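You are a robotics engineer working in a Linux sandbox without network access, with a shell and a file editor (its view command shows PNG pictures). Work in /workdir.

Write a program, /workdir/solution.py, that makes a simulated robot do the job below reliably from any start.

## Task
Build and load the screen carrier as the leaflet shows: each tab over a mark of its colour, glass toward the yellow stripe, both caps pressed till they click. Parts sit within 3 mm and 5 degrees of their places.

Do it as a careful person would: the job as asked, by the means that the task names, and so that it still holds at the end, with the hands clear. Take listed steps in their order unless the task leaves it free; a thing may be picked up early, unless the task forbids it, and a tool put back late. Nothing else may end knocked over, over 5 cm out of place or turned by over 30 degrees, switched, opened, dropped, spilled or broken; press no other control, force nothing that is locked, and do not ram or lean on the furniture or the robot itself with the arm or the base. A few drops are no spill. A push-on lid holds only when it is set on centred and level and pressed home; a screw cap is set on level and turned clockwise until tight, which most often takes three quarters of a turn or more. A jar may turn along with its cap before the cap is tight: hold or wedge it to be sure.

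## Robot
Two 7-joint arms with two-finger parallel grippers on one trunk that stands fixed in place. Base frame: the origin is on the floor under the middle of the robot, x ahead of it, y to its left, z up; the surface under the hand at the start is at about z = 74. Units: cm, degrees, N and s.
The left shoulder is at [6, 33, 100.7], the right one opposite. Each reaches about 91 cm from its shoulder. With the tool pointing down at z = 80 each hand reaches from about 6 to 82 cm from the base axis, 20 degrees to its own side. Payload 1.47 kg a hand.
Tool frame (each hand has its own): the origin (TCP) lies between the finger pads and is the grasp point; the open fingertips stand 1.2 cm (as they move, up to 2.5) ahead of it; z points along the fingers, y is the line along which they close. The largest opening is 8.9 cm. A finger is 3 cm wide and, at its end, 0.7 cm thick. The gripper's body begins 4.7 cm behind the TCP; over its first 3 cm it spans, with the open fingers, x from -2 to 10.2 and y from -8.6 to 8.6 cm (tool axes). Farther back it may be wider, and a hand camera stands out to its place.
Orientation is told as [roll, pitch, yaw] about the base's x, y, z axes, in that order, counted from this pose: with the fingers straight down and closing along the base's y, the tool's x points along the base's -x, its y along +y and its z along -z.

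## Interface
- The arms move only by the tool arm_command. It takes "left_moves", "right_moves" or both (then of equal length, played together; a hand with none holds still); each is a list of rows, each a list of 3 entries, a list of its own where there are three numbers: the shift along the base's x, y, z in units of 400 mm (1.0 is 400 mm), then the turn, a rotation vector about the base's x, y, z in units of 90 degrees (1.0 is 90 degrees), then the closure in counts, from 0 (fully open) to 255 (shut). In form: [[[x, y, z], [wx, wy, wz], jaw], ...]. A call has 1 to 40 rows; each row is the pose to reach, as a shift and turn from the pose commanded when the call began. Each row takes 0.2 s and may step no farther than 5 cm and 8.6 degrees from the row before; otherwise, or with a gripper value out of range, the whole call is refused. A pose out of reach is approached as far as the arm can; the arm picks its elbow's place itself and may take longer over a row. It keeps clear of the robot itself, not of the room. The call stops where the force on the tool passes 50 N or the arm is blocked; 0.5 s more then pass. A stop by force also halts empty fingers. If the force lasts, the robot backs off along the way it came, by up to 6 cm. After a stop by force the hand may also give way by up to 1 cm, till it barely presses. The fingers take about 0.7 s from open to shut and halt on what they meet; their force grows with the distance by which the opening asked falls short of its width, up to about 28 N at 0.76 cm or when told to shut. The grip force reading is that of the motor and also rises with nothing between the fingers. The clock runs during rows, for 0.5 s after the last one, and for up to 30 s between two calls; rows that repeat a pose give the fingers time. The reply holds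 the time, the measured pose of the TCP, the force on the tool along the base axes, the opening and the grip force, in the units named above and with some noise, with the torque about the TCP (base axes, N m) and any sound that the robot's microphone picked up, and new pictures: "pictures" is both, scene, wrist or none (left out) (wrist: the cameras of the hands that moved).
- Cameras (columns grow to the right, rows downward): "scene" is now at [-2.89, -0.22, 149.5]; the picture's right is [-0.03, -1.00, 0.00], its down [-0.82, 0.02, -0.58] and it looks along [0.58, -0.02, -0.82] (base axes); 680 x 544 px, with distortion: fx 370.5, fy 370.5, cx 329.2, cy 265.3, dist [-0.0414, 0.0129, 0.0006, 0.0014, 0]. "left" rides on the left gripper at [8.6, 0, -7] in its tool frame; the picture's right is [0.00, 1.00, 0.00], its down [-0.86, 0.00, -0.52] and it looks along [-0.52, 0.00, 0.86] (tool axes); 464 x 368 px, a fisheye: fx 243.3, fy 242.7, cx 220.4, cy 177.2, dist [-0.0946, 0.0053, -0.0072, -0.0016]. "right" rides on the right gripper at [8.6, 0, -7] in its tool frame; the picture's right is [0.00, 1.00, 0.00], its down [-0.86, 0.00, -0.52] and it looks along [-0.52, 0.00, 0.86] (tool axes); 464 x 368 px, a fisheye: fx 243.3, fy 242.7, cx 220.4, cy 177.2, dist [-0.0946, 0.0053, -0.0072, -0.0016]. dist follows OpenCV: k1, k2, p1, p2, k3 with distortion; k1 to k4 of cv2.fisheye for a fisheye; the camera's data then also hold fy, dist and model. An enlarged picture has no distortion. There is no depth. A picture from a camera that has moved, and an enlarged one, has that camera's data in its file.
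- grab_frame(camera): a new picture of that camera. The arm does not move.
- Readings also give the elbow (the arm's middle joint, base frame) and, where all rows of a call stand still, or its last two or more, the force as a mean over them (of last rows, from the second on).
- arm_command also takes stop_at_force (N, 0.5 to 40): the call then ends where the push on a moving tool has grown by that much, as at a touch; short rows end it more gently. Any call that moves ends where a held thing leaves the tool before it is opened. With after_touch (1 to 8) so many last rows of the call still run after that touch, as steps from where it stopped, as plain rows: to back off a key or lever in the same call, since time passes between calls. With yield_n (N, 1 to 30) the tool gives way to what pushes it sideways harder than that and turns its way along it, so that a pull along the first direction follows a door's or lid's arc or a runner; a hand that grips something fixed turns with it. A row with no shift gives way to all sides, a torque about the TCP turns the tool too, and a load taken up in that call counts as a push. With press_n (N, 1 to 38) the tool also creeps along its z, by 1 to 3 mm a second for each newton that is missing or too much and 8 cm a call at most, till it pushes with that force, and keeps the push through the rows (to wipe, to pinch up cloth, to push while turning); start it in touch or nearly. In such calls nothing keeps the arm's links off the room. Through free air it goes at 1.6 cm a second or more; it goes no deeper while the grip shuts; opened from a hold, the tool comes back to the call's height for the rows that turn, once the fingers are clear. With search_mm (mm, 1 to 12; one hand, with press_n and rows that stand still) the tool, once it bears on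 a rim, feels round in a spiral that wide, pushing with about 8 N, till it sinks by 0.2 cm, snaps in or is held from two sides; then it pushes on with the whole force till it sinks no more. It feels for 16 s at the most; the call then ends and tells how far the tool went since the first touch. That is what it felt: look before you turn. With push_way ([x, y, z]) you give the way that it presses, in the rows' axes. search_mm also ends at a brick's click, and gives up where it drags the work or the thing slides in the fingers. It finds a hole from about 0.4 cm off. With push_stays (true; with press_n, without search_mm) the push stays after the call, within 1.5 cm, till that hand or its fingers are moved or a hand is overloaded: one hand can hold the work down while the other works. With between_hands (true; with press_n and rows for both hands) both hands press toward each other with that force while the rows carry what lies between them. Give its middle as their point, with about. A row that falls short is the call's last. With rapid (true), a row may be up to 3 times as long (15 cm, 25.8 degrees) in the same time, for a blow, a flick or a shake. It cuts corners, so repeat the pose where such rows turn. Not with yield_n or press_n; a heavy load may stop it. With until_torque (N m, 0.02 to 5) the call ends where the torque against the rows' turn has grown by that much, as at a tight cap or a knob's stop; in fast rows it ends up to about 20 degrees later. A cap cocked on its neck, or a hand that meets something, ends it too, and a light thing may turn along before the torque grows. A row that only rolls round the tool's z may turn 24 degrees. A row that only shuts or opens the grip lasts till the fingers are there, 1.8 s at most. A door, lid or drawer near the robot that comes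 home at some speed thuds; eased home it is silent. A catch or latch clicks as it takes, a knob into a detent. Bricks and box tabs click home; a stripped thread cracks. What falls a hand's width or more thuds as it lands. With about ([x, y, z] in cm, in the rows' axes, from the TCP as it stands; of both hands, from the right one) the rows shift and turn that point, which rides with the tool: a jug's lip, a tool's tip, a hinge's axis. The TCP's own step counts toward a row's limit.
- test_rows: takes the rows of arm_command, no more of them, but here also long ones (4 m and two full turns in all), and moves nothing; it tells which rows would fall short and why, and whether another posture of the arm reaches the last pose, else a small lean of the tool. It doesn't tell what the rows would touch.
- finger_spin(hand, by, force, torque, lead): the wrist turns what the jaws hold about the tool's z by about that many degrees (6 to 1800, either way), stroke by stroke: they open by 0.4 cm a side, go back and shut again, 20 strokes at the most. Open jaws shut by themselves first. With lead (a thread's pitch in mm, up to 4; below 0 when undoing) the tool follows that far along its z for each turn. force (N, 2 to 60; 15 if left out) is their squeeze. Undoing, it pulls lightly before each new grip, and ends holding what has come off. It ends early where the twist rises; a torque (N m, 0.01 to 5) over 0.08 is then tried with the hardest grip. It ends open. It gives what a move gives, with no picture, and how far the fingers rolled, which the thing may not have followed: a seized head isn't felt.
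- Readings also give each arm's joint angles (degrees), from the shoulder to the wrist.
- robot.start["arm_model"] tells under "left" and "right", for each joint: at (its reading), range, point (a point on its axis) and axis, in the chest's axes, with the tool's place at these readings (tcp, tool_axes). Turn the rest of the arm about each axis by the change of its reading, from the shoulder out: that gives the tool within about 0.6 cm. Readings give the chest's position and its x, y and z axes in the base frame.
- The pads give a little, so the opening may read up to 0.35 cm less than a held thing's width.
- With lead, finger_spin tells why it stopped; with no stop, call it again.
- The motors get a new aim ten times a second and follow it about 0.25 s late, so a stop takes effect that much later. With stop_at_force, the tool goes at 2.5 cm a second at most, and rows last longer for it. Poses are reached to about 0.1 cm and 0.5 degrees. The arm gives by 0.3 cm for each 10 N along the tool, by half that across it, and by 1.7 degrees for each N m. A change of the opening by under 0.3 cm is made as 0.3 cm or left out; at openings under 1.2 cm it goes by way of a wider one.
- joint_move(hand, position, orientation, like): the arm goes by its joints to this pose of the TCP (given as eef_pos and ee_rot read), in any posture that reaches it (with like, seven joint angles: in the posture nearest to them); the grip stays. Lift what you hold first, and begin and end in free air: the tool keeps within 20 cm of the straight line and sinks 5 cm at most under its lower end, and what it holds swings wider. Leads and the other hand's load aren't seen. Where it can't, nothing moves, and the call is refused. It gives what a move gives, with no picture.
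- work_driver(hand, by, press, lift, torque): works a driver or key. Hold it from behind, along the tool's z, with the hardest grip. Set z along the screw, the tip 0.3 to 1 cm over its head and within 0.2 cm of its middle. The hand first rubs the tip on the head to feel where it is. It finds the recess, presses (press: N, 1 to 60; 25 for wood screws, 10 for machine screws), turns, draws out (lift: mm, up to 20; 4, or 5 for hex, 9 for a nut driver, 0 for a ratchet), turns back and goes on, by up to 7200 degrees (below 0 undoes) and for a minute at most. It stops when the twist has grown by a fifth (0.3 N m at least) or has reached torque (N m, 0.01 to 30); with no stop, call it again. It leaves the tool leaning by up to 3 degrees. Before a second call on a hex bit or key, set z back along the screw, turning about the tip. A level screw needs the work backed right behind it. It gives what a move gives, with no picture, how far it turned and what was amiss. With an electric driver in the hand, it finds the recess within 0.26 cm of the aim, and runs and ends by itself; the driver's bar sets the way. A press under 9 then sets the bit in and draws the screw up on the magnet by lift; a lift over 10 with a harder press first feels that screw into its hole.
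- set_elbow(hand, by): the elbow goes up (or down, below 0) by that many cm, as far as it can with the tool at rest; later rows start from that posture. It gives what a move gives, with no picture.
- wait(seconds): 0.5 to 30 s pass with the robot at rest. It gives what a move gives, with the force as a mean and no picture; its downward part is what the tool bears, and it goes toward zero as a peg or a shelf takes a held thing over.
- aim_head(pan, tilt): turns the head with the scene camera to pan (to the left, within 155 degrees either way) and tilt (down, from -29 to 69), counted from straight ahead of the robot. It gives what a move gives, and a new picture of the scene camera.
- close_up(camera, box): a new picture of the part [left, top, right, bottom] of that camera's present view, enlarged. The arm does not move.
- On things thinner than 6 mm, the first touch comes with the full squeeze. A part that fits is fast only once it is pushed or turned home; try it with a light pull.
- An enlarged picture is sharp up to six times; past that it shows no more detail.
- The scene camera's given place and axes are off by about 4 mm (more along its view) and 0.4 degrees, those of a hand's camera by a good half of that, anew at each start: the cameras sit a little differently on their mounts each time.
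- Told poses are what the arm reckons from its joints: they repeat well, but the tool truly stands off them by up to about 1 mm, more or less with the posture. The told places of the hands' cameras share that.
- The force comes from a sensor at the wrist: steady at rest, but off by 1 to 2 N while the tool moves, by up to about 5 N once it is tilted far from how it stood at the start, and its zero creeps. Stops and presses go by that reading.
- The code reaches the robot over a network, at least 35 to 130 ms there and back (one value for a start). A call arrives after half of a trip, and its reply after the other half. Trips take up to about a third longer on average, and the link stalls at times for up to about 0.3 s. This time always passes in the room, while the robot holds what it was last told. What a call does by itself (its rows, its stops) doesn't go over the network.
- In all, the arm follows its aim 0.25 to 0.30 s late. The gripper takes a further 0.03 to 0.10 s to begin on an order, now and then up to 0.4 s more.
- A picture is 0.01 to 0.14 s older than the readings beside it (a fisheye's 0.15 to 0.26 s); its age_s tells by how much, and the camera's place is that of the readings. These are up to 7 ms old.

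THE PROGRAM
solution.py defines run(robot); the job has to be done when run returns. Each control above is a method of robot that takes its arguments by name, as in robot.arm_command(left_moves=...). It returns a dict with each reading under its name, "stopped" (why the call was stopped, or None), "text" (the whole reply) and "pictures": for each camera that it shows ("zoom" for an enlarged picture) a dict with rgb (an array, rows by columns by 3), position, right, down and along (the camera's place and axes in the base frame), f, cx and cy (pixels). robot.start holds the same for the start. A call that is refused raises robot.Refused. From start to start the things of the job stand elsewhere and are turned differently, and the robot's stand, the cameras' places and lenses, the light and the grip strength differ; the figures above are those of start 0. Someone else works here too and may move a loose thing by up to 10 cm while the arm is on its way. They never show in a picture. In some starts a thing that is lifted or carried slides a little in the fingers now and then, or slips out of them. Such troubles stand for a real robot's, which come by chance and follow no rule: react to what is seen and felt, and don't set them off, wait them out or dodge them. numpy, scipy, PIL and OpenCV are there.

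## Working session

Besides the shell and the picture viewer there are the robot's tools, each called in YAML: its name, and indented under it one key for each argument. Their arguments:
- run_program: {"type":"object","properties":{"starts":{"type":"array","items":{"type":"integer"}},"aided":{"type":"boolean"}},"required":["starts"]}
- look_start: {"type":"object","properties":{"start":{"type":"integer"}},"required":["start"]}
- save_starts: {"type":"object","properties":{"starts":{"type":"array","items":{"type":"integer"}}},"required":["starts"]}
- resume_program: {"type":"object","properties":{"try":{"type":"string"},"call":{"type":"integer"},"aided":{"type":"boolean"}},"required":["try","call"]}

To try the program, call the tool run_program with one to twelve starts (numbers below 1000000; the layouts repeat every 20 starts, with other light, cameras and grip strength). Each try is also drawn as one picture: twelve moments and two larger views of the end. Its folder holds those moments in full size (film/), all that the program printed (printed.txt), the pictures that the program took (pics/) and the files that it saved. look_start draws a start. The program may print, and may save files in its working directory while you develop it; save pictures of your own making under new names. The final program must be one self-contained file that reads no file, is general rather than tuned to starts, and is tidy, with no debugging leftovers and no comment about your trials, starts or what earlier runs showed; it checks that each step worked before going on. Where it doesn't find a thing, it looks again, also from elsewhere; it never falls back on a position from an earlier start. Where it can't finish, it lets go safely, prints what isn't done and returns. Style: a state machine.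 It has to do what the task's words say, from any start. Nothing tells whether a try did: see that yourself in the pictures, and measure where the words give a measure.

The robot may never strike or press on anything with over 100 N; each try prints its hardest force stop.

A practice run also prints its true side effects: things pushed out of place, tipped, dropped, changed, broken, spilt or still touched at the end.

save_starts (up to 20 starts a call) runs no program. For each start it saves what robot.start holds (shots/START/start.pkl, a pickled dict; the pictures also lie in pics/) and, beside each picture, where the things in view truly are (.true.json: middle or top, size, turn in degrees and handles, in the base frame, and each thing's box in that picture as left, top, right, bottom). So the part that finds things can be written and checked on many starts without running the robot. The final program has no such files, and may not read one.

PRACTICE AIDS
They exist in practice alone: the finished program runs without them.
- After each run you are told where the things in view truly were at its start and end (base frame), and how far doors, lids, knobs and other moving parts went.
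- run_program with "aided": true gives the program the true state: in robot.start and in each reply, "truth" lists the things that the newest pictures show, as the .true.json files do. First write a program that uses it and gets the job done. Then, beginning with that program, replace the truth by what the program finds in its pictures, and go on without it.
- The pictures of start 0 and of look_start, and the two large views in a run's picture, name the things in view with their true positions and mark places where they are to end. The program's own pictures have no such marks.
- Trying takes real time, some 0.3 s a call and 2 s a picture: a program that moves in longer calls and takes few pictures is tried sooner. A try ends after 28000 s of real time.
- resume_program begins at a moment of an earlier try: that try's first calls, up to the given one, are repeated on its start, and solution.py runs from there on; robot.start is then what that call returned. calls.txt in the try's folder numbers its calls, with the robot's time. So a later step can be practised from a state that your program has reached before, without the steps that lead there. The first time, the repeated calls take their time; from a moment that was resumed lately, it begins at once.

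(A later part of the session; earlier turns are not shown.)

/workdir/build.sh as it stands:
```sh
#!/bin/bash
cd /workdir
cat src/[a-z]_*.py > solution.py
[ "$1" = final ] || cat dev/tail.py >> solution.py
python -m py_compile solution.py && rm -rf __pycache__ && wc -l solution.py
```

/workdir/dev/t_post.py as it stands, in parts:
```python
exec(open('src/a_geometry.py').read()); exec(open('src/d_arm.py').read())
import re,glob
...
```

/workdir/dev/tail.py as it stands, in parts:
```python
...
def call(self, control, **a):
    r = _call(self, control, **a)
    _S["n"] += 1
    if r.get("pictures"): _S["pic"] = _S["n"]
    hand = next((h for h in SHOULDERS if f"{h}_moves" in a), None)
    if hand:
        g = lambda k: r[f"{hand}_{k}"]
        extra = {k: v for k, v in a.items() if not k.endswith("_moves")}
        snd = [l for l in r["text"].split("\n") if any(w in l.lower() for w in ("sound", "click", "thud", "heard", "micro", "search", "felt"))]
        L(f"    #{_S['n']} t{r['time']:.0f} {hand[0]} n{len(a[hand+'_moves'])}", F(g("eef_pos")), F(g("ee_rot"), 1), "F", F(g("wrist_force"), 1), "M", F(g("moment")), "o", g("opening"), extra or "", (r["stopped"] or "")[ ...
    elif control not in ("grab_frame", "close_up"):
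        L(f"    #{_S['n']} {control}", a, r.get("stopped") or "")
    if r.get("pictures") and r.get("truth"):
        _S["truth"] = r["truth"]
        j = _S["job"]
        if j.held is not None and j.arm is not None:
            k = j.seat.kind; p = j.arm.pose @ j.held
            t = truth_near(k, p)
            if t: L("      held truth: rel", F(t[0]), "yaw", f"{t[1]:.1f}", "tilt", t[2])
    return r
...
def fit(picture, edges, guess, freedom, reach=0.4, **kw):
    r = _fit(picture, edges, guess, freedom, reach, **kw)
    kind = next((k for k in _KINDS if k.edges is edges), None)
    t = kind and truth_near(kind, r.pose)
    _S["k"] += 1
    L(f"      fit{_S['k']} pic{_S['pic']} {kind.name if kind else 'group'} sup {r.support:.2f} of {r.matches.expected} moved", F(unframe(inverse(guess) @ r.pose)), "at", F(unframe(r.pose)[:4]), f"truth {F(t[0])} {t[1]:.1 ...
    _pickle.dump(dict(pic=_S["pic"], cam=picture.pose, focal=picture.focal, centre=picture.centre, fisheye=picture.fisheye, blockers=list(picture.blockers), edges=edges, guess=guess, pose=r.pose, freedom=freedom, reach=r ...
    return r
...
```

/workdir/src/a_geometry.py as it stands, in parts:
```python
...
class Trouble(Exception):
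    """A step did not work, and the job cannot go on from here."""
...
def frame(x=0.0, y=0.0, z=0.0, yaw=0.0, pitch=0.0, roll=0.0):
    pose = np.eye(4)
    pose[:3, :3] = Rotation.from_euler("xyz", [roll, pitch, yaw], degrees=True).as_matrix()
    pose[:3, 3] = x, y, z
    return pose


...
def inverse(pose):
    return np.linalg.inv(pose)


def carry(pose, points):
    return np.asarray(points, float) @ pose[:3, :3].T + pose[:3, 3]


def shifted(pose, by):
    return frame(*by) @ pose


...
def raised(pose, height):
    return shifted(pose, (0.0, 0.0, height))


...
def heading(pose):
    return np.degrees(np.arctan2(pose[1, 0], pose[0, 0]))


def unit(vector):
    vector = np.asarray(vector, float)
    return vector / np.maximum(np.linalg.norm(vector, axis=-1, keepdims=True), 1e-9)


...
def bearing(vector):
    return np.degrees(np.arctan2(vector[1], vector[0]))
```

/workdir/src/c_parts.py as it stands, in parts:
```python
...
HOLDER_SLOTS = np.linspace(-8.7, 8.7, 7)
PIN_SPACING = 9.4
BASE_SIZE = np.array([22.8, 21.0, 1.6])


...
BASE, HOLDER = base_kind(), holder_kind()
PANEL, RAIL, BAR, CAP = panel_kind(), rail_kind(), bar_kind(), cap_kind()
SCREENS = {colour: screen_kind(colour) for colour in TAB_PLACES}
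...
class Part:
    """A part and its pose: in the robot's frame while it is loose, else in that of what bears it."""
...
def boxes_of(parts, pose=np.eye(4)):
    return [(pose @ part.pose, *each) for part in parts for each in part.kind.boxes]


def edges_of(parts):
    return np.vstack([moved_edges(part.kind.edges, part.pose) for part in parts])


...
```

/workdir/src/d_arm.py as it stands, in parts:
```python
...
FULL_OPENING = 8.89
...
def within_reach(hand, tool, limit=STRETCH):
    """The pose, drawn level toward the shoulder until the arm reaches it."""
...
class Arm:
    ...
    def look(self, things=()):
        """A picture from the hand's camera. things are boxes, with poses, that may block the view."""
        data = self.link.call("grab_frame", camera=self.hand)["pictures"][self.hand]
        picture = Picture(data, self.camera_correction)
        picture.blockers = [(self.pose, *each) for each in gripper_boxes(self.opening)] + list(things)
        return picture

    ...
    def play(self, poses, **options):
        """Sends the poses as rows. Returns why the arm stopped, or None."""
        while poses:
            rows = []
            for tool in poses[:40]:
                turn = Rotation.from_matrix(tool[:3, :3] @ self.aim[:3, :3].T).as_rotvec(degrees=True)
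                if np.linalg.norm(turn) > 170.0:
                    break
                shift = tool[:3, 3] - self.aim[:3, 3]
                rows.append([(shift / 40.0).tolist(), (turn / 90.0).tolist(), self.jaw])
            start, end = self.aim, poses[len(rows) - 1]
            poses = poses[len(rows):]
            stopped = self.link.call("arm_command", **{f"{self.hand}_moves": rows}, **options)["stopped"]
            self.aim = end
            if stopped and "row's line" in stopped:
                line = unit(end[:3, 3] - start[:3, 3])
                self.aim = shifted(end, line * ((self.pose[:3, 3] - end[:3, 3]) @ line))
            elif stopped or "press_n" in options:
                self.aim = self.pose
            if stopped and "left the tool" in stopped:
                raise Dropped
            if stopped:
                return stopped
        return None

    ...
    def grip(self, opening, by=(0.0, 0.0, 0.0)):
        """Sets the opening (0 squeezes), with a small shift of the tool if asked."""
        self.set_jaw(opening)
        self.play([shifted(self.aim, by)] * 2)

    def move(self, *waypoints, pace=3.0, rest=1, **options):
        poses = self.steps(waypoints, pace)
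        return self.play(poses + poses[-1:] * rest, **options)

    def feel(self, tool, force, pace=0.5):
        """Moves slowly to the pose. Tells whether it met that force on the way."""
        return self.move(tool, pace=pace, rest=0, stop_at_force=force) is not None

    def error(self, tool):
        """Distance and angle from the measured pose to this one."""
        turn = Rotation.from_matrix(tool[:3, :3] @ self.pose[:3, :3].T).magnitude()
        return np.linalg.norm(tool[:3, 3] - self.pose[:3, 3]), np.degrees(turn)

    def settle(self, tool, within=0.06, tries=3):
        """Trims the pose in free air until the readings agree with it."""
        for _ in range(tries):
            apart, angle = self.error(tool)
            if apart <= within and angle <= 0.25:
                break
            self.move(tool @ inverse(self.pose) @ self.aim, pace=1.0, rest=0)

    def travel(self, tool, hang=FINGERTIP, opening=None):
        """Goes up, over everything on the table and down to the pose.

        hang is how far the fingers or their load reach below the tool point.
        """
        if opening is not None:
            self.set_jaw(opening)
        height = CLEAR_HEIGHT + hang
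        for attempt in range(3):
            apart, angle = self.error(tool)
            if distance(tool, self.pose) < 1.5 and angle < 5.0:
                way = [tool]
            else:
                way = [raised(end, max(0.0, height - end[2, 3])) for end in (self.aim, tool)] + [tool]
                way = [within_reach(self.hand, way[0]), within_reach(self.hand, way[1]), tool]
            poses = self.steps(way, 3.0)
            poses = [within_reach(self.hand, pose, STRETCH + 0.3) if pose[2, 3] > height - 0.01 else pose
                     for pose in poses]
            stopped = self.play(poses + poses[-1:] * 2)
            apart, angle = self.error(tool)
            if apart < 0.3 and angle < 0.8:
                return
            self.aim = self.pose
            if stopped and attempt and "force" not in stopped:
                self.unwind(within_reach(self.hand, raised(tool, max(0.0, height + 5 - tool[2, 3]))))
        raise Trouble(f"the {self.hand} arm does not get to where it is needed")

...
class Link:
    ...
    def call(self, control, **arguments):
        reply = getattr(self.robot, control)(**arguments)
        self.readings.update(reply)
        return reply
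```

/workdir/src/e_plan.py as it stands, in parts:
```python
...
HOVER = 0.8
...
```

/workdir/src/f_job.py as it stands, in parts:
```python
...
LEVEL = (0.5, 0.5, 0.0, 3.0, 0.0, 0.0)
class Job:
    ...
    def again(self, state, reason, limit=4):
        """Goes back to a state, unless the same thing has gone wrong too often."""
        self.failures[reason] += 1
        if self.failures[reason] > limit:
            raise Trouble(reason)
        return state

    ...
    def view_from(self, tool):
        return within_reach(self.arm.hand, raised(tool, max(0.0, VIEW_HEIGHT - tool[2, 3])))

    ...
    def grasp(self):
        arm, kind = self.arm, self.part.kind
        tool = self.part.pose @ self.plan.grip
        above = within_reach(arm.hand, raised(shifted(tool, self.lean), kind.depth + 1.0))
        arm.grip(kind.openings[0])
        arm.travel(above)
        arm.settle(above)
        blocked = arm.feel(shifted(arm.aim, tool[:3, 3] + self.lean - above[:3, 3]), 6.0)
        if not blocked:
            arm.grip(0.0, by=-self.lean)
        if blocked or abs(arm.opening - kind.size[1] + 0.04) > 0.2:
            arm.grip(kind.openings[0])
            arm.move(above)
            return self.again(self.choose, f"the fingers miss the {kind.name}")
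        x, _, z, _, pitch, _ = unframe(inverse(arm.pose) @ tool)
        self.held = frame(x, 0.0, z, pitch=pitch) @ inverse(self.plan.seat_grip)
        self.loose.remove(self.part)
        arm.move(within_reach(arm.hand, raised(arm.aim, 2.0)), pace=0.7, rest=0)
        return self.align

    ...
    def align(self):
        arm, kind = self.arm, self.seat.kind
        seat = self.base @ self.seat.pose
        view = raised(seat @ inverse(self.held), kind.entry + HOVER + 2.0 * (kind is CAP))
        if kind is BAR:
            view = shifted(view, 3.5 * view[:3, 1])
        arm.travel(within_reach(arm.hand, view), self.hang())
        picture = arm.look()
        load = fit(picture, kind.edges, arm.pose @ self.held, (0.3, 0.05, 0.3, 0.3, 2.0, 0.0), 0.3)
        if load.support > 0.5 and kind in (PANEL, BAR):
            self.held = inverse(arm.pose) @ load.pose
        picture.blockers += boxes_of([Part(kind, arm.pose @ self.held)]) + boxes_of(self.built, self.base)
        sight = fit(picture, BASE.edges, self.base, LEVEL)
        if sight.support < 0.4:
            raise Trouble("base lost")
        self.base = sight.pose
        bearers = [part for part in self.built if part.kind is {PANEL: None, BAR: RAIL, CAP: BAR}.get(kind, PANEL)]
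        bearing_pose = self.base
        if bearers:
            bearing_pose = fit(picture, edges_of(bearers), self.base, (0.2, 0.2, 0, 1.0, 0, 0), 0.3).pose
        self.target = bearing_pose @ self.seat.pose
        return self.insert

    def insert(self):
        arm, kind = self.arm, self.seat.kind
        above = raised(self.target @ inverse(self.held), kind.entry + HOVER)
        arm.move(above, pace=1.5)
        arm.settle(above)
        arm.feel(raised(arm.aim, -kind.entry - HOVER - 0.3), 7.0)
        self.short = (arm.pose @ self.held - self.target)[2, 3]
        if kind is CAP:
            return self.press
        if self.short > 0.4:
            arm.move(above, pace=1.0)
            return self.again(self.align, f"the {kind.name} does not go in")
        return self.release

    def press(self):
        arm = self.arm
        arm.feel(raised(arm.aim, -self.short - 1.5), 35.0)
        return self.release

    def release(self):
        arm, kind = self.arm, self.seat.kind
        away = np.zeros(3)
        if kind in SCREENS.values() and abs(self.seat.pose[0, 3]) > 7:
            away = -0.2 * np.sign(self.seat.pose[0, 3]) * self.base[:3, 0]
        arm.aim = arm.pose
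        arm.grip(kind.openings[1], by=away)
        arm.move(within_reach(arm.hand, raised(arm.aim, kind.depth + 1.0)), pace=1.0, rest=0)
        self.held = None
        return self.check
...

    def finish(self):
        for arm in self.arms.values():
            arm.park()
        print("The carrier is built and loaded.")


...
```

View /workdir/view/a.png

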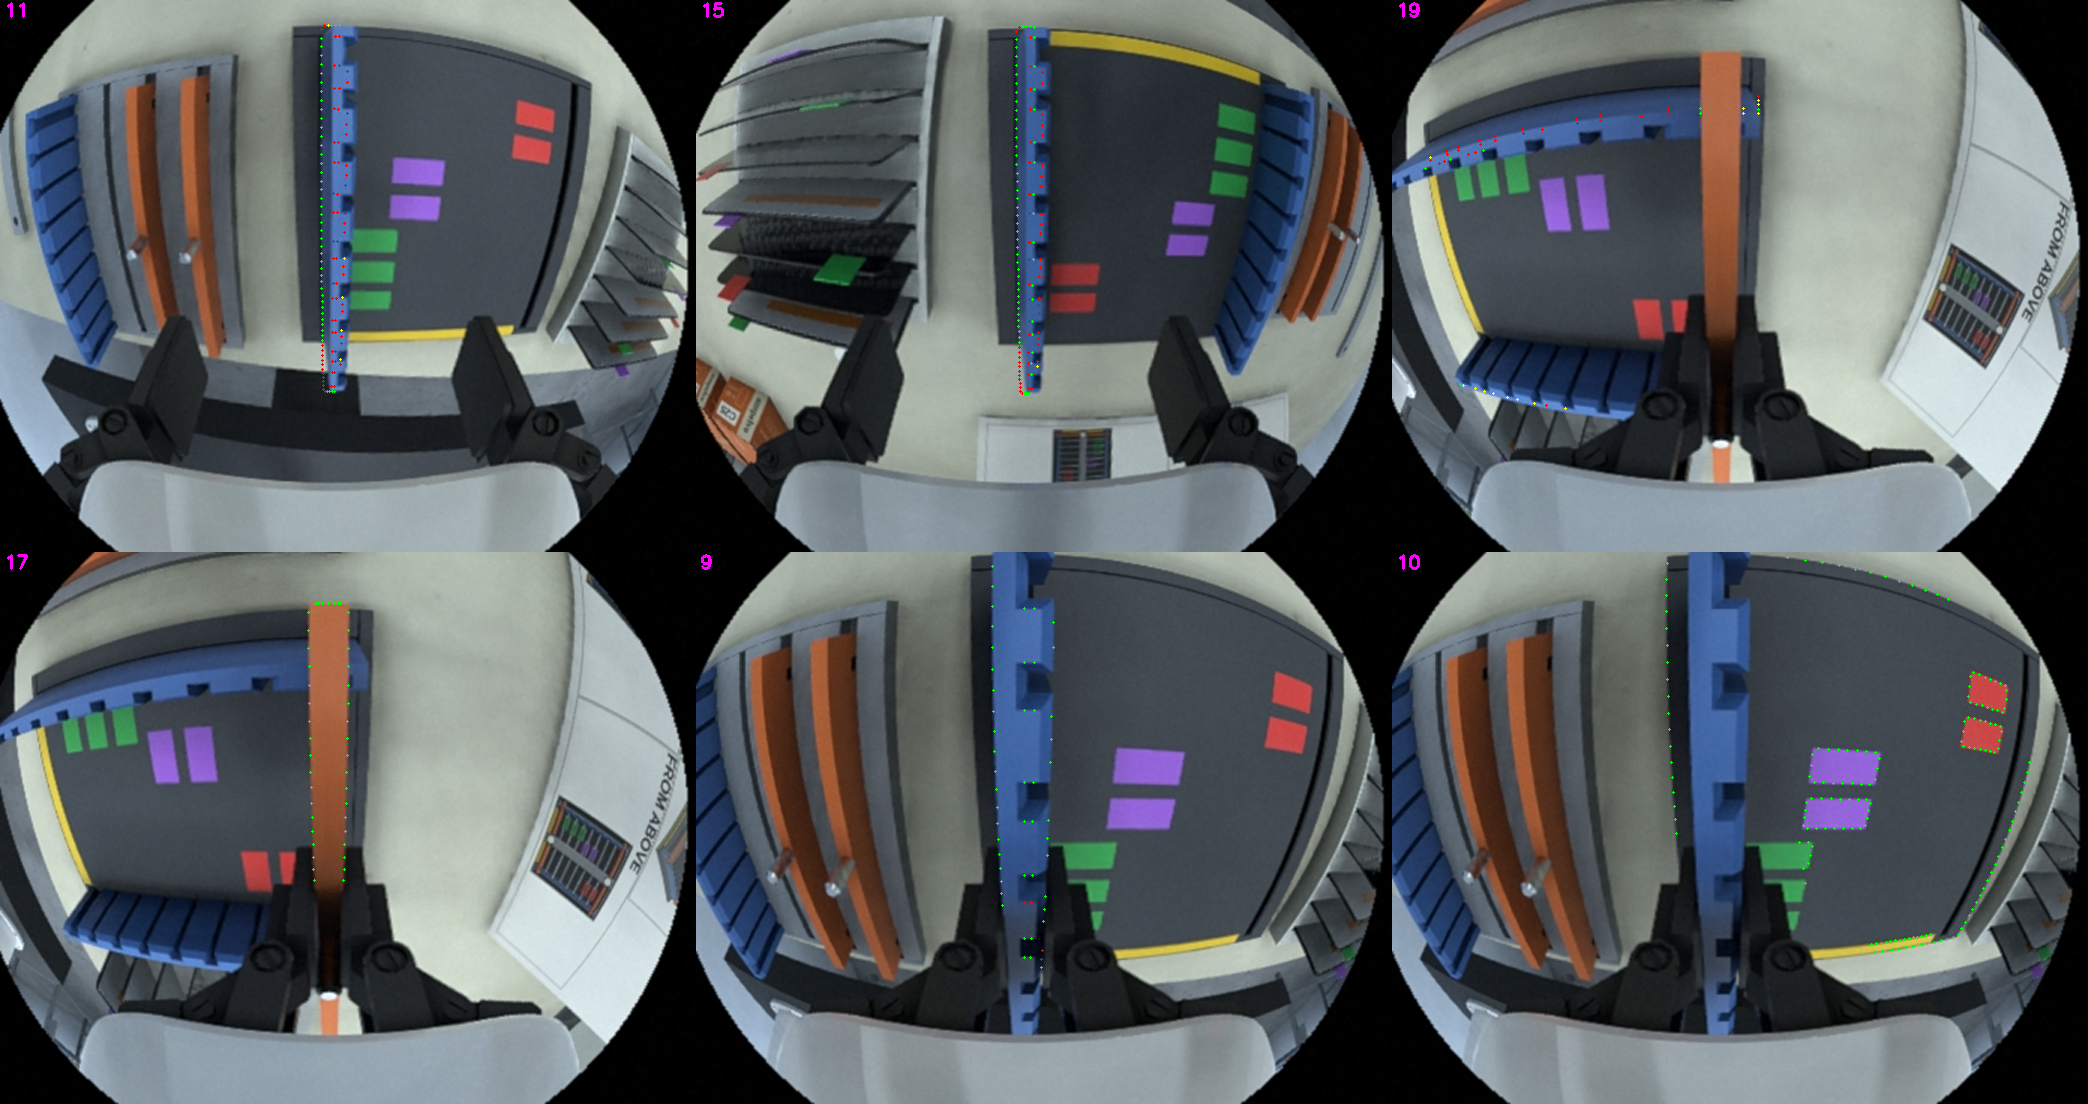

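```bash
cd /workdir && grep -m2 -o "stopped in row.*" runs/013_start0/log.txt | head -2; python - <<'E'
s=open('src/d_arm.py').read()
old=s[s.index("            start, end = self.aim, poses[len(rows) - 1]"):s.index("            if stopped and \"left the tool\"")]
new='''            way, poses = [self.aim, *poses[:len(rows)]], poses[len(rows):]
            stopped = self.link.call("arm_command", **{f"{self.hand}_moves": rows}, **options)["stopped"]
            self.aim = way[-1]
            if stopped and "row's line" in stopped:
                start, end = min(zip(way, way[1:]), key=lambda row: self.error(row[1])[0])
                line = unit((end - start)[:3, 3])
                self.aim = shifted(end, line * ((self.pose - end)[:3, 3] @ line))
            elif stopped or "press_n" in options:
                self.aim = self.pose
'''
s=s.replace(old,new)
old=s[s.index("    def settle("):s.index("    def travel(")]
new='''    def settle(self, tool):
        """Trims the pose in free air. Moves go by steps of 0.1 cm and 0.5 degrees, so less is left."""
        shift = (tool - self.pose)[:3, 3]
        turn = Rotation.from_matrix(tool[:3, :3] @ self.pose[:3, :3].T).as_rotvec(degrees=True)
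        shift, turn = shift * (np.abs(shift) > 0.07), turn * (np.abs(turn) > 0.35)
        if shift.any() or turn.any():
            trimmed = shifted(self.aim, shift)
            trimmed[:3, :3] = Rotation.from_rotvec(turn, degrees=True).as_matrix() @ trimmed[:3, :3]
            self.move(trimmed, rest=0)
        self.aim = tool

'''
s=s.replace(old,new)
s=s.replace('''    def feel(self, tool, force, pace=0.5):
        """Moves slowly to the pose. Tells whether it met that force on the way."""
        return self.move(tool, pace=pace, rest=0, stop_at_force=force) is not None''','''    def feel(self, *waypoints, force, pace=0.5):
        """Moves slowly through the poses. Tells whether it met that force on the way."""
        return self.move(*waypoints, pace=pace, rest=0, stop_at_force=force) is not None''')
open('src/d_arm.py','w').write(s)

s=open('src/f_job.py').read()
s=s.replace("blocked = arm.feel(shifted(arm.aim, tool[:3, 3] + self.lean - above[:3, 3]), 6.0)","blocked = arm.feel(shifted(tool, self.lean), force=6.0)")
old=s[s.index("        picture.blockers += boxes_of([Part(kind, arm.pose @ self.held)])"):s.index("    def finish(self):")]
new='''        picture.blockers += boxes_of([Part(kind, arm.pose @ self.held)]) + boxes_of(self.built, self.base)
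        rigid = [part for part in self.built if part.kind in (PANEL, RAIL)] * (kind not in (PANEL, RAIL))
        sight = fit(picture, edges_of([Part(BASE, np.eye(4)), *rigid]), self.base, LEVEL)
        if sight.support < 0.4:
            raise Trouble("base lost")
        self.base = sight.pose
        self.target = self.base @ self.seat.pose
        self.way = [raised(self.target, kind.entry + HOVER), raised(self.target, -0.3)]
        if kind is RAIL:
            offsets = {}
            for panel in self.built[:2]:
                nominal = self.base @ panel.pose
                found = self.leaning_panel(picture, nominal)
                offsets[np.sign(carry(inverse(self.target), nominal[:3, 3])[0])] = (found.pose - nominal)[:3, 3] @ self.target[:3, 0]
            self.way = rail_way(self.target, offsets[1], offsets[-1])
        if kind in (BAR, CAP):
            pins = [fit(picture, RAIL.edges, self.base @ rail.pose, (0.1, 0.1, 0, 0.3, 0, 0), 0.3).pose[:3, 3] for rail in self.built[2:4]]
            if kind is BAR:
                self.target = frame(*np.mean(pins, axis=0)[:2], self.target[2, 3], bearing(pins[0] - pins[1]))
            else:
                self.target = frame(*pins[int(self.seat.pose[0, 3] < 0)][:2], self.target[2, 3], heading(self.target))
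            self.way = [raised(self.target, kind.entry + HOVER), raised(self.target, -0.3)]
        return self.insert

    def leaning_panel(self, picture, nominal):
        picture.blockers = [each for each in picture.blockers if not np.allclose(each[0], nominal, atol=0.3)]
        return max((fit(picture, PANEL.edges, nominal @ frame(y=lean), (0.15, 0.3, 0, 0.3, 0, 0), 0.25)
                    for lean in (0.0, 0.3, 0.6)), key=lambda found: found.support)

    def insert(self):
        arm, kind = self.arm, self.seat.kind
        above, *way = [pose @ inverse(self.held) for pose in self.way]
        arm.move(above, pace=1.5)
        arm.settle(above)
        arm.feel(*way, force=7.0)
        self.short = (arm.pose @ self.held - self.target)[2, 3]
        if kind is CAP:
            return self.press
        if self.short > 0.4:
            arm.move(raised(arm.aim, above[2, 3] - arm.aim[2, 3]), pace=1.0)
            return self.again(self.align, f"the {kind.name} does not go in")
        return self.release

    def press(self):
        arm = self.arm
        arm.feel(raised(arm.aim, -self.short - 1.5), force=35.0)
        return self.release

    def release(self):
        arm, kind = self.arm, self.seat.kind
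        away = np.zeros(3)
        if kind in SCREENS.values() and abs(self.seat.pose[0, 3]) > 7:
            away = -0.2 * np.sign(self.seat.pose[0, 3]) * self.base[:3, 0]
        arm.grip(kind.openings[1], by=(arm.pose - arm.aim)[:3, 3] + away)
        arm.move(within_reach(arm.hand, raised(arm.aim, kind.depth + 1.0)), pace=1.0, rest=0)
        self.held = None
        return self.check

    def check(self):
        arm, kind = self.arm, self.seat.kind
        arm.travel(self.view_from(raised(arm.aim, 3.0)))
        arm.grip(FULL_OPENING)
        picture = arm.look()
        if kind is PANEL:
            self.leaning_panel(picture, self.target)
        else:
            fit(picture, kind.edges, self.target, (0.3, 0.3, 0.2, 1.0, 1.0, 0.0), 0.3)
        self.todo.remove(self.seat)
        self.built.append(self.seat)
        self.failures.clear()
        return self.choose

'''
s=s.replace(old,new)
open('src/f_job.py','w').write(s)

s=open('src/e_plan.py').read()
s+='''def rail_way(seat, front, back):
    """A rail's way onto two panels whose tops stand off their places by so much along it.

    Its front notch takes one panel and pushes it over, till the other notch is above the second.
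    """
    height, spacing = RAIL.size[2], 2 * GROOVE

    def pose(shift, front_lift, back_lift):
        pitch = np.degrees((back_lift - front_lift) / spacing)
        return seat @ frame(shift, 0.0, (front_lift + back_lift) / 2 - height, pitch=pitch) @ frame(z=height)

    return [pose(0.85 * front, 2.0, 3.0), pose(0.85 * front, 0.75, 1.75), pose(0.8 * back, 0.75, 1.75),
            pose(0.8 * back, 0.75, 0.75), pose(0.0, 0.7, 0.7), pose(0.0, -0.3, -0.3)]


'''
open('src/e_plan.py','w').write(s)
s=open('src/c_parts.py').read()
s=s.replace("PIN_SPACING = 9.4\n","PIN_SPACING = 9.4\nGROOVE = 8.6\n")
open('src/c_parts.py','w').write(s)
E
sed -i 's/(r\["stopped"\] or "")\[:60\]/(r["stopped"] or "").replace("stopped in ","").replace("the force on the tool","force")[:70]/' dev/tail.py; ./build.sh
```

```text
stopped in row 5 (left hand): the force on the tool changed  
stopped in row 5 (left hand): the force on the tool changed  
1290 solution.py
```

run_program:
  starts: [0]
  aided: true

```text
start 0: the program ran to its end; ended at 478 s after 280 calls; force stops 0; side effects: none; picture: runs/014_start0/film.png
truly, at the start (base frame, cm): carrier base middle [49.6, -5.1, 74.8], turned -83.0 degrees; ribbed side panel middle [45.8, 22.2, 77.8], turned -87.0 degrees; notched cross rail middle [46.2, 15.0, 77.3], turned 3.0 degrees; ribbed side panel middle [46.0, 18.5, 77.8], turned -87.0 degrees; notched cross rail middle [46.4, 11.2, 77.3], turned 3.0 degrees; keeper bar middle [54.6, 35.8, 74.5], turned 98.0 degrees; green-tabbed screen middle [52.2, -28.6, 78.9], turned -91.0 degrees; green-tabbed screen middle [43.5, -28.5, 78.9], turned -91.0 degrees; green-tabbed screen middle [58.0, -28.7, 78.9], turned 89.0 degrees; purple-tabbed screen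 middle [40.6, -28.5, 79.0], turned -91.0 degrees; purple-tabbed screen middle [49.3, -28.6, 79.0], turned 89.0 degrees; red-tabbed screen middle [46.4, -28.5, 79.1], turned -91.0 degrees; red-tabbed screen middle [55.1, -28.6, 79.1], turned -91.0 degrees; locking cap middle [59.6, -42.6, 74.8], turned -136.0 degrees; locking cap middle [66.4, -28.7, 74.8], turned 134.0 degrees; slotted screen holder middle [49.3, -28.6, 75.1], turned -91.0 degrees
truly, at the end (base frame, cm): carrier base middle [49.6, -5.1, 74.8], turned -83.0 degrees; ribbed side panel middle [50.6, -13.3, 77.9], turned 97.0 degrees; notched cross rail middle [40.3, -6.1, 82.6], turned -83.0 degrees; ribbed side panel middle [48.5, 3.2, 77.9], turned -83.0 degrees; notched cross rail middle [58.9, -3.9, 82.6], turned 97.0 degrees; keeper bar middle [49.7, -5.0, 83.7], turned -83.0 degrees; green-tabbed screen middle [44.7, -5.6, 79.9], turned -83.0 degrees; green-tabbed screen middle [42.4, -5.8, 79.9], turned -83.0 degrees; green-tabbed screen middle [47.1, -5.3, 79.9], turned -83.0 degrees; purple-tabbed screen middle [49.5, -5.0, 80.0], turned -83.0 degrees; purple-tabbed screen middle [51.9, -4.7, 80.0], turned -83.0 degrees; red-tabbed screen middle [54.3, -4.4, 80.1], turned -83.0 degrees; red-tabbed screen middle [56.7, -4.1, 80.1], turned -83.0 degrees; locking cap middle [58.9, -3.9, 85.2], turned -99.0 degrees; locking cap middle [40.3, -6.1, 85.1], turned 171.0 degrees; slotted screen holder middle [49.3, -28.6, 75.1], turned -91.0 degrees
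again: 9 the green screen does not go in
The carrier is built and loaded.
```

```bash
cd /workdir && awk '/^choose cross rail step 2/{p=1} p' runs/014_start0/log.txt | grep -v "^check\|^choose\|^release\|^grasp\|^align\|^insert\|^find" | sed 's/ M \[[^]]*\]//; s/stop_at_force/saf/; s/(\(left\|right\) hand)//; s/force changed.*cm//' | cut -c1-170 | awk '/fit|held|search|short|AGAIN|plan|saf/' 
```

```text
      plan left 0.2 [1.0 0.0 0.3 180.0 0.0 0.0] [1.0 0.0 0.3 180.0 0.0 0.0]
      search pic59 cross rail 0.2s 1.00[46.8 11.2 3.0]
      fit20 pic59 cross rail sup 0.94 of 114 moved [-0.36 -0.02 0.00 0.18 0.00 0.00] at [46.44 11.16 78.00 3.18] truth [-0.04 -0.06 0.00] -0.2 tilt 0
    #63 t125 l n7 [47.30 11.27 78.23] [-0.1 -0.2 -176.9] F [0.0 0.5 -0.2] o 2.16 {'saf': 6.0}  
      held truth: rel [0.01 0.02 -0.01] yaw -0.0 tilt 0
      fit21 pic67 cross rail sup 1.00 of 45 moved [0.01 0.02 0.09 0.10 -0.36 0.00] at [58.80 -3.89 85.59 97.10] truth [-0.01 0.00 -0.09] -0.1 tilt 0
      fit22 pic67 group sup 0.92 of 204 moved [0.05 -0.05 0.00 -0.03 0.00 0.00] at [49.58 -5.11 74.00 6.89] 
      fit23 pic67 side panel sup 0.15 of 48 moved [0.06 0.02 0.00 0.01 0.00 0.00] at [48.52 3.15 81.13 -173.11] truth [-0.14 0.27 0.07] 0.1 tilt 6
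      fit24 pic67 side panel sup 0.92 of 48 moved [-0.04 0.24 0.00 -0.10 0.00 0.00] at [48.68 2.65 81.13 -173.21] truth [-0.04 -0.25 0.07] 0.2 tilt 6
      fit25 pic67 side panel sup 0.92 of 48 moved [-0.04 -0.06 0.00 -0.08 0.00 0.00] at [48.69 2.65 81.13 -173.20] truth [-0.04 -0.25 0.07] 0.2 tilt 6
      fit26 pic67 side panel sup 0.27 of 22 moved [0.01 -0.00 0.00 -0.00 0.00 0.00] at [50.59 -13.40 81.13 6.89] truth [-0.05 0.31 0.07] 0.1 tilt 6
      fit27 pic67 side panel sup 0.90 of 50 moved [0.01 0.08 0.00 0.00 0.00 0.00] at [50.54 -13.02 81.13 6.89] truth [-0.05 -0.08 0.07] 0.1 tilt 6
      fit28 pic67 side panel sup 0.94 of 50 moved [-0.00 -0.21 0.00 0.02 0.00 0.00] at [50.53 -13.01 81.13 6.90] truth [-0.04 -0.08 0.07] 0.1 tilt 6
    #70 t137 l n9 [58.89 -3.16 83.56] [-0.1 -0.2 -83.0] F [-1.7 1.0 4.4] o 0.81 {'saf': 7.0}  
      short 0.00
      fit29 pic75 cross rail sup 0.95 of 114 moved [-0.03 -0.02 0.14 0.17 -0.94 0.00] at [58.93 -4.01 83.44 97.05] truth [-0.00 0.03 -0.14] -0.1 tilt 0
      plan left 0.2 [1.0 0.0 0.3 180.0 0.0 0.0] [-1.0 0.0 0.3 -0.0 0.0 0.0]
      search pic77 cross rail 0.2s 0.96[46.6 15.0 3.0]
      fit30 pic77 cross rail sup 0.95 of 114 moved [-0.36 -0.00 0.00 0.23 0.00 0.00] at [46.24 14.98 78.00 3.23] truth [-0.04 0.02 0.00] -0.2 tilt 0
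    #81 t152 l n7 [47.17 14.96 78.25] [-0.2 -0.2 -176.7] F [-0.1 0.3 0.1] o 2.21 {'saf': 6.0}  
      held truth: rel [0.04 0.06 0.02] yaw -0.1 tilt 0
      fit31 pic85 cross rail sup 0.78 of 45 moved [0.05 0.03 0.14 0.05 0.14 -0.00] at [40.13 -6.19 85.62 97.15] truth [-0.00 0.03 -0.12] -0.1 tilt 0
      fit32 pic85 group sup 0.99 of 175 moved [0.01 0.03 0.00 0.04 0.00 0.00] at [49.59 -5.08 74.00 6.92] 
      fit33 pic85 side panel sup 0.94 of 16 moved [-0.08 -0.00 0.00 0.00 0.00 0.00] at [48.66 3.22 81.13 -173.08] truth [0.06 0.02 0.07] 0.1 tilt 0
      fit34 pic85 side panel sup 0.72 of 18 moved [-0.04 -0.00 0.00 -0.00 0.00 0.00] at [48.66 2.92 81.13 -173.08] truth [0.03 -0.28 0.07] 0.1 tilt 0
      fit35 pic85 side panel sup 0.26 of 42 moved [0.03 0.01 0.00 -0.00 0.00 0.00] at [48.63 2.60 81.13 -173.08] truth [-0.04 -0.60 0.07] 0.1 tilt 0
      fit36 pic85 side panel sup 0.82 of 45 moved [0.05 0.02 0.00 0.07 0.00 0.00] at [50.64 -13.34 81.13 6.99] truth [-0.04 -0.06 0.07] 0.0 tilt 0
      fit37 pic85 side panel sup 0.43 of 49 moved [0.02 0.05 0.00 -0.01 0.00 0.00] at [50.57 -13.01 81.13 6.91] truth [-0.02 -0.39 0.07] 0.1 tilt 0
      fit38 pic85 side panel sup 0.43 of 49 moved [0.02 -0.23 0.00 -0.02 0.00 0.00] at [50.57 -13.00 81.13 6.91] truth [-0.02 -0.40 0.07] 0.1 tilt 0
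    #88 t164 l n9 [40.41 -7.24 83.54] [0.0 -0.1 97.0] F [-1.0 0.8 5.3] o 0.81 {'saf': 7.0}  
      short -0.03
      fit39 pic93 cross rail sup 0.91 of 114 moved [-0.00 0.02 0.03 0.10 0.44 0.00] at [40.24 -6.21 83.33 97.02] truth [0.03 0.04 -0.03] -0.0 tilt 0
      plan right 0.0 [-0.2 0.0 0.8 0.0 0.0 0.0] [-0.2 0.0 0.8 0.0 0.0 0.0]
      search pic96 group 0.4s 0.74[49.2 -28.4 90.0]
      fit40 pic96 group sup 0.86 of 159 moved [-0.20 -0.02 0.00 -0.12 0.00 0.00] at [49.22 -28.60 74.00 89.88] 
      fit41 pic96 red screen sup 1.00 of 24 moved [0.01 -0.13 0.00 0.00 0.00 0.00] at [55.15 -28.61 82.00 89.88] truth [0.01 0.05 -0.05] -0.9 tilt 0
    #100 t186 r n6 [55.21 -28.79 82.78] [0.0 0.2 89.9] F [-0.2 0.3 -0.1] o 1.48 {'saf': 6.0}  
      held truth: rel [-0.05 -0.02 -0.04] yaw 0.1 tilt 0
      fit42 pic104 red screen sup 0.62 of 24 moved [-0.01 0.05 0.16 -0.21 0.56 0.00] at [56.73 -4.27 89.45 96.69] truth [-0.00 -0.07 -0.20] 0.3 tilt 0
      fit43 pic104 group sup 0.98 of 446 moved [-0.12 -0.10 0.00 0.29 0.00 0.00] at [49.48 -5.19 74.00 7.21] 
    #106 t197 r n14 [56.79 -4.44 83.76] [-0.1 0.3 97.2] F [-1.3 0.1 3.7] o 0.29 {'saf': 7.0}  
      short -0.04
      fit44 pic111 red screen sup 0.46 of 24 moved [0.03 -0.06 0.01 -0.15 0.02 0.00] at [56.68 -4.25 83.01 97.06] truth [-0.05 -0.01 -0.06] -0.1 tilt 0
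      plan right 0.0 [-0.2 0.0 0.8 0.0 0.0 0.0] [-0.2 0.0 0.8 0.0 0.0 0.0]
      search pic113 group 0.3s 0.55[49.4 -28.6 89.9]
      fit45 pic113 group sup 0.80 of 134 moved [0.09 0.16 0.00 -0.08 0.00 0.00] at [49.26 -28.51 74.00 89.80] 
      fit46 pic113 red screen sup 1.00 of 24 moved [0.01 -0.12 0.00 -0.00 0.00 0.00] at [46.48 -28.50 82.00 89.80] truth [-0.00 0.08 -0.05] -0.8 tilt 0
    #116 t212 r n6 [46.46 -28.65 82.80] [0.1 -0.1 90.0] F [-0.3 0.5 -0.2] o 1.51 {'saf': 6.0}  
      held truth: rel [-0.01 0.03 0.06] yaw -0.3 tilt 0
      fit47 pic120 red screen sup 0.71 of 24 moved [-0.00 0.03 0.13 -0.16 0.45 0.00] at [54.19 -4.59 89.42 97.14] truth [0.02 -0.00 -0.07] -0.1 tilt 0
      fit48 pic120 group sup 0.97 of 437 moved [-0.06 0.06 0.00 0.04 0.00 0.00] at [49.42 -5.14 74.00 7.25] 
    #123 t223 r n14 [54.30 -4.64 83.77] [-0.2 -0.2 97.3] F [-1.2 0.0 4.6] o 0.29 {'saf': 7.0}  
      short -0.02
      fit49 pic128 red screen sup 0.54 of 24 moved [-0.01 -0.01 -0.00 0.19 -0.00 0.00] at [54.19 -4.54 83.00 97.43] truth [0.03 -0.12 -0.05] -0.4 tilt 0
      plan right 0.0 [-0.2 0.0 0.8 0.0 0.0 0.0] [-0.2 0.0 0.8 0.0 0.0 0.0]
      search pic131 group 0.2s 0.80[49.4 -28.6 89.8]
      fit50 pic131 group sup 0.81 of 154 moved [0.10 0.10 0.00 0.00 0.00 0.00] at [49.26 -28.52 74.00 89.80] 
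      fit51 pic131 purple screen sup 0.91 of 22 moved [0.08 0.03 0.00 0.00 0.00 0.00] at [49.29 -28.59 82.00 -90.20] truth [0.01 0.01 -0.05] -0.8 tilt 0
    #134 t241 r n6 [49.23 -28.32 82.78] [-0.2 0.0 -90.3] F [-0.3 0.6 -0.1] o 1.56 {'saf': 6.0}  
      held truth: rel [0.03 0.06 0.00] yaw -0.2 tilt 0
      fit52 pic139 purple screen sup 0.00 of 0 moved [-0.00 0.00 0.00 0.00 0.00 -0.00] at [51.86 -4.82 89.25 97.20] truth [0.03 0.06 0.00] -0.2 tilt 0
      fit53 pic139 group sup 0.96 of 409 moved [0.08 -0.02 0.00 -0.02 0.00 0.00] at [49.49 -5.14 74.00 7.22] 
    #141 t255 r n14 [51.99 -5.07 83.80] [0.0 0.0 97.1] F [-1.7 -0.5 5.4] o 0.29 {'saf': 7.0}  
      short -0.02
      fit54 pic146 purple screen sup 0.68 of 22 moved [0.02 0.06 0.01 -0.20 -0.01 0.00] at [51.81 -4.83 83.01 97.02] truth [0.02 -0.09 -0.06] -0.0 tilt 0
      plan right 0.0 [-0.2 0.0 0.8 0.0 0.0 0.0] [-0.2 0.0 0.8 0.0 0.0 0.0]
      search pic148 group 0.3s 0.78[49.3 -28.6 89.8]
      fit55 pic148 group sup 0.97 of 66 moved [0.17 -0.16 0.00 0.06 0.00 0.00] at [49.42 -28.45 74.00 89.86] 
      fit56 pic148 purple screen sup 0.73 of 22 moved [0.03 0.01 0.00 0.00 0.00 0.00] at [40.71 -28.40 82.00 89.86] truth [-0.10 0.11 -0.05] -0.9 tilt 0
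    #152 t271 r n6 [40.77 -28.64 82.81] [-0.2 -0.2 90.0] F [-0.3 0.3 -0.6] o 1.56 {'saf': 6.0}  
      held truth: rel [-0.15 0.03 -0.06] yaw 0.1 tilt 0
      fit57 pic156 purple screen sup 0.00 of 0 moved [0.00 0.00 0.00 -0.00 0.00 -0.00] at [49.52 -5.15 89.31 96.90] truth [-0.15 0.03 -0.06] 0.1 tilt 0
      fit58 pic156 group sup 0.83 of 366 moved [-0.04 -0.02 0.00 -0.06 0.00 0.00] at [49.46 -5.17 74.00 7.16] 
    #158 t282 r n14 [49.57 -5.34 83.82] [0.0 -0.3 97.0] F [-0.8 -1.0 4.7] o 0.29 {'saf': 7.0}  
      short 0.01
      fit59 pic163 purple screen sup 0.73 of 22 moved [0.02 0.05 0.01 -0.16 -0.01 0.00] at [49.40 -5.16 83.01 97.00] truth [-0.05 -0.09 -0.06] -0.0 tilt 0
      plan right 0.0 [-0.2 0.0 0.8 0.0 0.0 0.0] [-0.2 0.0 0.8 0.0 0.0 0.0]
      search pic166 group 0.2s 0.67[49.3 -28.6 89.9]
      fit60 pic166 group sup 0.86 of 123 moved [0.04 0.07 0.00 -0.11 0.00 0.00] at [49.25 -28.61 74.00 89.75] 
      fit61 pic166 green screen sup 1.00 of 20 moved [0.10 0.01 0.00 0.00 0.00 0.00] at [57.96 -28.74 82.00 -90.25] truth [-0.04 0.04 -0.05] -0.8 tilt 0
    #169 t300 r n6 [58.00 -28.53 82.78] [0.1 0.2 -90.4] F [-0.8 0.5 -0.1] o 1.48 {'saf': 6.0}  
      held truth: rel [-0.03 -0.04 -0.04] yaw -0.2 tilt 0
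      fit62 pic174 green screen sup 0.00 of 0 moved [0.00 0.00 0.00 -0.00 0.00 0.00] at [47.06 -5.47 89.29 97.20] truth [-0.03 -0.04 -0.04] -0.2 tilt 0
      fit63 pic174 group sup 0.96 of 333 moved [0.02 0.06 0.00 0.11 0.00 0.00] at [49.47 -5.11 74.00 7.27] 
    #176 t314 r n14 [47.21 -5.57 83.76] [-0.1 0.3 97.2] F [-0.1 -0.1 -0.3] o 0.29 {'saf': 7.0} row 14 : force changed by as much as was asked; the comman 
      short -0.00
      fit64 pic181 green screen sup 0.75 of 20 moved [-0.00 0.08 -0.00 0.17 -0.00 0.00] at [47.01 -5.43 83.00 97.45] truth [0.00 -0.19 -0.05] -0.4 tilt 0
      plan right 0.0 [-0.2 0.0 0.8 0.0 0.0 0.0] [-0.2 0.0 0.8 0.0 0.0 0.0]
      search pic183 group 0.1s 0.57[49.0 -29.2 89.8]
      fit65 pic183 group sup 0.90 of 107 moved [0.65 -0.22 0.00 0.10 0.00 0.00] at [49.27 -28.55 74.00 89.85] 
      fit66 pic183 green screen sup 0.75 of 20 moved [0.03 -0.13 0.00 0.00 0.00 0.00] at [52.30 -28.53 82.00 89.85] truth [-0.07 0.10 -0.05] -0.9 tilt 0
    #186 t329 r n6 [52.30 -28.71 82.76] [-0.1 0.0 89.9] F [-0.4 0.7 -0.1] o 1.51 {'saf': 6.0}  
      held truth: rel [-0.06 0.07 -0.03] yaw -0.3 tilt 0
      fit67 pic190 green screen sup 0.00 of 0 moved [0.00 -0.00 0.00 -0.00 0.00 0.00] at [44.76 -5.73 89.28 97.30] truth [-0.06 0.07 -0.03] -0.3 tilt 0
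      fit68 pic190 group sup 0.92 of 256 moved [-0.02 -0.00 0.00 0.05 0.00 0.00] at [49.45 -5.11 74.00 7.32] 
    #193 t338 r n14 [44.70 -6.02 88.55] [-0.1 0.1 97.3] F [0.8 -0.4 0.3] o 0.29 {'saf': 7.0} row 6 : force changed by as much as was asked; the command 
!! AGAIN the green screen does not go in
      short 4.79
      held truth: rel [-0.10 0.08 -0.04] yaw -0.3 tilt 0
      fit69 pic196 green screen sup 0.00 of 0 moved [-0.00 0.00 0.00 -0.00 0.00 0.00] at [44.67 -5.79 89.29 97.30] truth [-0.10 0.08 -0.04] -0.3 tilt 0
      fit70 pic196 group sup 0.93 of 252 moved [-0.01 0.01 0.00 -0.07 0.00 0.00] at [49.44 -5.11 74.00 7.25] 
    #199 t346 r n14 [44.72 -5.94 83.76] [-0.2 0.0 97.0] F [-0.5 0.2 0.2] o 0.29 {'saf': 7.0} row 14 : force changed by as much as was asked; the comman 
      short 0.00
      fit71 pic204 green screen sup 0.75 of 20 moved [-0.01 0.11 -0.00 0.11 0.00 0.00] at [44.58 -5.73 83.00 97.36] truth [-0.08 -0.11 -0.05] -0.4 tilt 0
      plan right 0.0 [-0.2 0.0 0.8 0.0 0.0 0.0] [-0.2 0.0 0.8 0.0 0.0 0.0]
      search pic206 group 0.1s 1.02[49.4 -28.5 89.9]
      fit72 pic206 group sup 0.92 of 78 moved [-0.04 -0.03 0.00 -0.06 0.00 0.00] at [49.41 -28.50 74.00 89.80] 
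      fit73 pic206 green screen sup 0.75 of 20 moved [0.07 -0.03 0.00 0.00 0.00 0.00] at [43.64 -28.40 82.00 89.80] truth [-0.10 0.14 -0.05] -0.8 tilt 0
    #210 t361 r n6 [43.59 -28.58 82.83] [0.0 0.1 89.9] F [-0.6 -0.2 -0.5] o 1.48 {'saf': 6.0}  
      held truth: rel [-0.12 0.05 0.04] yaw -0.4 tilt 0
      fit74 pic214 green screen sup 0.00 of 0 moved [0.00 0.00 0.00 0.00 0.00 0.00] at [42.22 -6.08 89.31 97.40] truth [-0.12 0.05 0.04] -0.4 tilt 0
      fit75 pic214 group sup 0.92 of 242 moved [-0.01 0.01 0.00 -0.06 0.00 0.00] at [49.43 -5.10 74.00 7.19] 
    #217 t373 r n14 [42.39 -6.08 83.85] [-0.2 0.0 97.4] F [-0.6 0.2 -0.1] o 0.29 {'saf': 7.0} row 14 : force changed by as much as was asked; the comman 
      short 0.02
      fit76 pic222 green screen sup 0.75 of 20 moved [0.02 0.05 0.01 0.38 -0.04 0.00] at [42.24 -5.99 83.01 97.56] truth [-0.04 -0.16 -0.06] -0.6 tilt 0
      plan left 0.6 [3.0 -0.0 1.6 180.0 0.0 0.0] [-3.0 0.0 1.6 0.0 0.0 0.0]
      search pic225 keeper bar 0.3s 1.05[54.6 35.9 9.0]
      fit77 pic225 keeper bar sup 0.99 of 188 moved [-0.07 -0.06 0.00 -0.91 0.00 0.00] at [54.54 35.83 75.00 8.09] truth [0.06 -0.04 0.00] -0.1 tilt 0
    #229 t393 l n4 [57.61 36.29 76.57] [0.0 0.0 -172.0] F [0.5 0.2 -0.1] o 4.03 {'saf': 6.0}  
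      held truth: rel [-0.15 0.04 0.05] yaw -0.3 tilt 0
      fit78 pic234 keeper bar sup 1.00 of 64 moved [-0.10 0.04 0.01 0.12 -0.03 0.00] at [48.95 -1.59 87.16 7.42] truth [-0.05 0.00 0.04] -0.4 tilt 0
      fit79 pic234 group sup 0.79 of 146 moved [0.11 0.05 0.00 0.08 0.00 0.00] at [49.53 -5.04 74.00 7.26] 
      fit80 pic234 cross rail sup 0.00 of 0 moved [0.00 0.00 0.00 -0.00 0.00 0.00] at [58.86 -3.85 83.30 97.26] truth [-0.15 -0.03 0.00] -0.3 tilt 0
      fit81 pic234 cross rail sup 1.00 of 51 moved [-0.01 0.03 0.00 -0.04 0.00 0.00] at [40.18 -6.24 83.30 97.23] truth [0.05 0.08 0.00] -0.2 tilt 0
    #236 t407 l n7 [46.61 -5.50 85.80] [-0.2 0.0 7.3] F [-0.4 0.9 3.4] o 2.39 {'saf': 7.0}  
      short -0.07
      fit82 pic241 keeper bar sup 0.94 of 136 moved [0.01 -0.03 0.06 0.16 0.29 0.00] at [49.53 -5.07 84.36 7.45] truth [0.07 -0.04 -0.16] -0.5 tilt 0
      plan right 0.0 [0.0 0.0 0.9 45.0 0.0 0.0] [0.0 0.0 0.9 75.0 0.0 0.0]
      search pic245 cap 0.1s 1.05[59.4 -42.6 0.0]
      fit83 pic245 cap sup 1.00 of 32 moved [0.01 -0.03 0.00 0.00 0.00 0.00] at [59.41 -42.63 75.70 0.00] truth [0.19 0.03 -0.05] 44.0 tilt 0
    #248 t428 r n6 [59.44 -42.60 76.62] [-0.2 -0.2 45.0] F [-0.7 -0.1 -0.2] o 4.0 {'saf': 6.0}  
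      held truth: rel [0.04 0.09 -0.03] yaw 74.0 tilt 0
      fit84 pic252 cap sup 0.54 of 28 moved [-0.07 0.00 -0.12 0.00 0.71 -0.00] at [58.80 -3.79 89.76 7.00] truth [0.12 0.08 0.10] 74.0 tilt 0
      fit85 pic252 group sup 0.95 of 214 moved [-0.06 -0.15 0.00 0.06 0.00 0.00] at [49.49 -5.20 74.00 7.32] 
      fit86 pic252 cross rail sup 0.97 of 31 moved [0.04 -0.00 0.00 0.01 0.00 0.00] at [58.81 -3.96 83.30 97.33] truth [-0.05 -0.08 0.00] -0.3 tilt 0
      fit87 pic252 cross rail sup 1.00 of 27 moved [-0.04 0.03 0.00 0.04 0.00 0.00] at [40.15 -6.44 83.30 97.36] truth [0.23 -0.08 0.00] -0.4 tilt 0
    #255 t439 r n5 [58.89 -3.83 87.92] [-0.3 -0.1 82.0] F [-0.2 -0.6 -0.5] o 2.16 {'saf': 7.0} row 5 : force changed by as much as was asked; the command 
      short 1.01
    #256 t441 r n6 [59.32 -3.63 87.07] [-1.3 -0.8 82.0] F [-1.6 -1.2 21.1] o 2.16 {'saf': 35.0}  
      fit88 pic261 cap sup 0.94 of 32 moved [-0.05 -0.17 0.20 0.02 0.01 0.00] at [58.78 -4.14 86.20 7.34] truth [0.14 0.12 -0.15] 73.7 tilt 0
      plan right 0.0 [0.0 0.0 0.9 60.0 0.0 0.0] [0.0 0.0 0.9 90.0 0.0 0.0]
      search pic263 cap 0.1s 1.05[66.3 -28.8 0.0]
      fit89 pic263 cap sup 1.00 of 32 moved [0.02 0.01 0.00 0.00 0.00 0.00] at [66.32 -28.79 75.70 0.00] truth [0.08 0.09 -0.05] -46.0 tilt 0
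    #267 t456 r n6 [66.35 -28.89 76.67] [0.0 0.0 59.9] F [-0.3 -0.2 -1.0] o 3.95 {'saf': 6.0}  
      held truth: rel [0.03 0.11 -0.01] yaw -16.3 tilt 0
      fit90 pic271 cap sup 0.58 of 26 moved [-0.20 0.00 -0.13 0.00 0.65 0.00] at [39.98 -6.54 89.73 7.30] truth [0.24 0.11 0.12] -16.3 tilt 0
      fit91 pic271 group sup 0.92 of 283 moved [-0.02 0.14 0.00 0.02 0.00 0.00] at [49.45 -5.06 74.00 7.34] 
      fit92 pic271 cross rail sup 1.00 of 37 moved [-0.05 0.05 0.00 -0.02 0.00 0.00] at [58.74 -3.92 83.30 97.32] truth [-0.10 -0.15 0.00] -0.3 tilt 0
      fit93 pic271 cross rail sup 1.00 of 66 moved [0.00 -0.01 0.00 0.03 0.00 0.00] at [40.14 -6.26 83.30 97.37] truth [0.06 -0.07 0.00] -0.4 tilt 0
    #273 t466 r n5 [40.23 -6.38 87.03] [-0.1 0.2 97.3] F [-0.6 -0.3 0.2] o 2.16 {'saf': 7.0} row 5 : force changed by as much as was asked; the command 
      short 0.05
    #274 t467 r n4 [40.45 -6.15 86.76] [-0.6 -0.1 97.3] F [-4.5 -3.8 25.3] o 2.16 {'saf': 35.0}  ['heard: snap']
      fit94 pic279 cap sup 0.91 of 32 moved [0.06 -0.09 0.17 0.00 -0.11 0.00] at [40.21 -6.34 86.17 7.34] truth [0.12 0.23 -0.22] -16.3 tilt 0
      plan right 0.0 [0.0 0.0 0.9 60.0 0.0 0.0] [0.0 0.0 0.9 90.0 0.0 0.0]
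```

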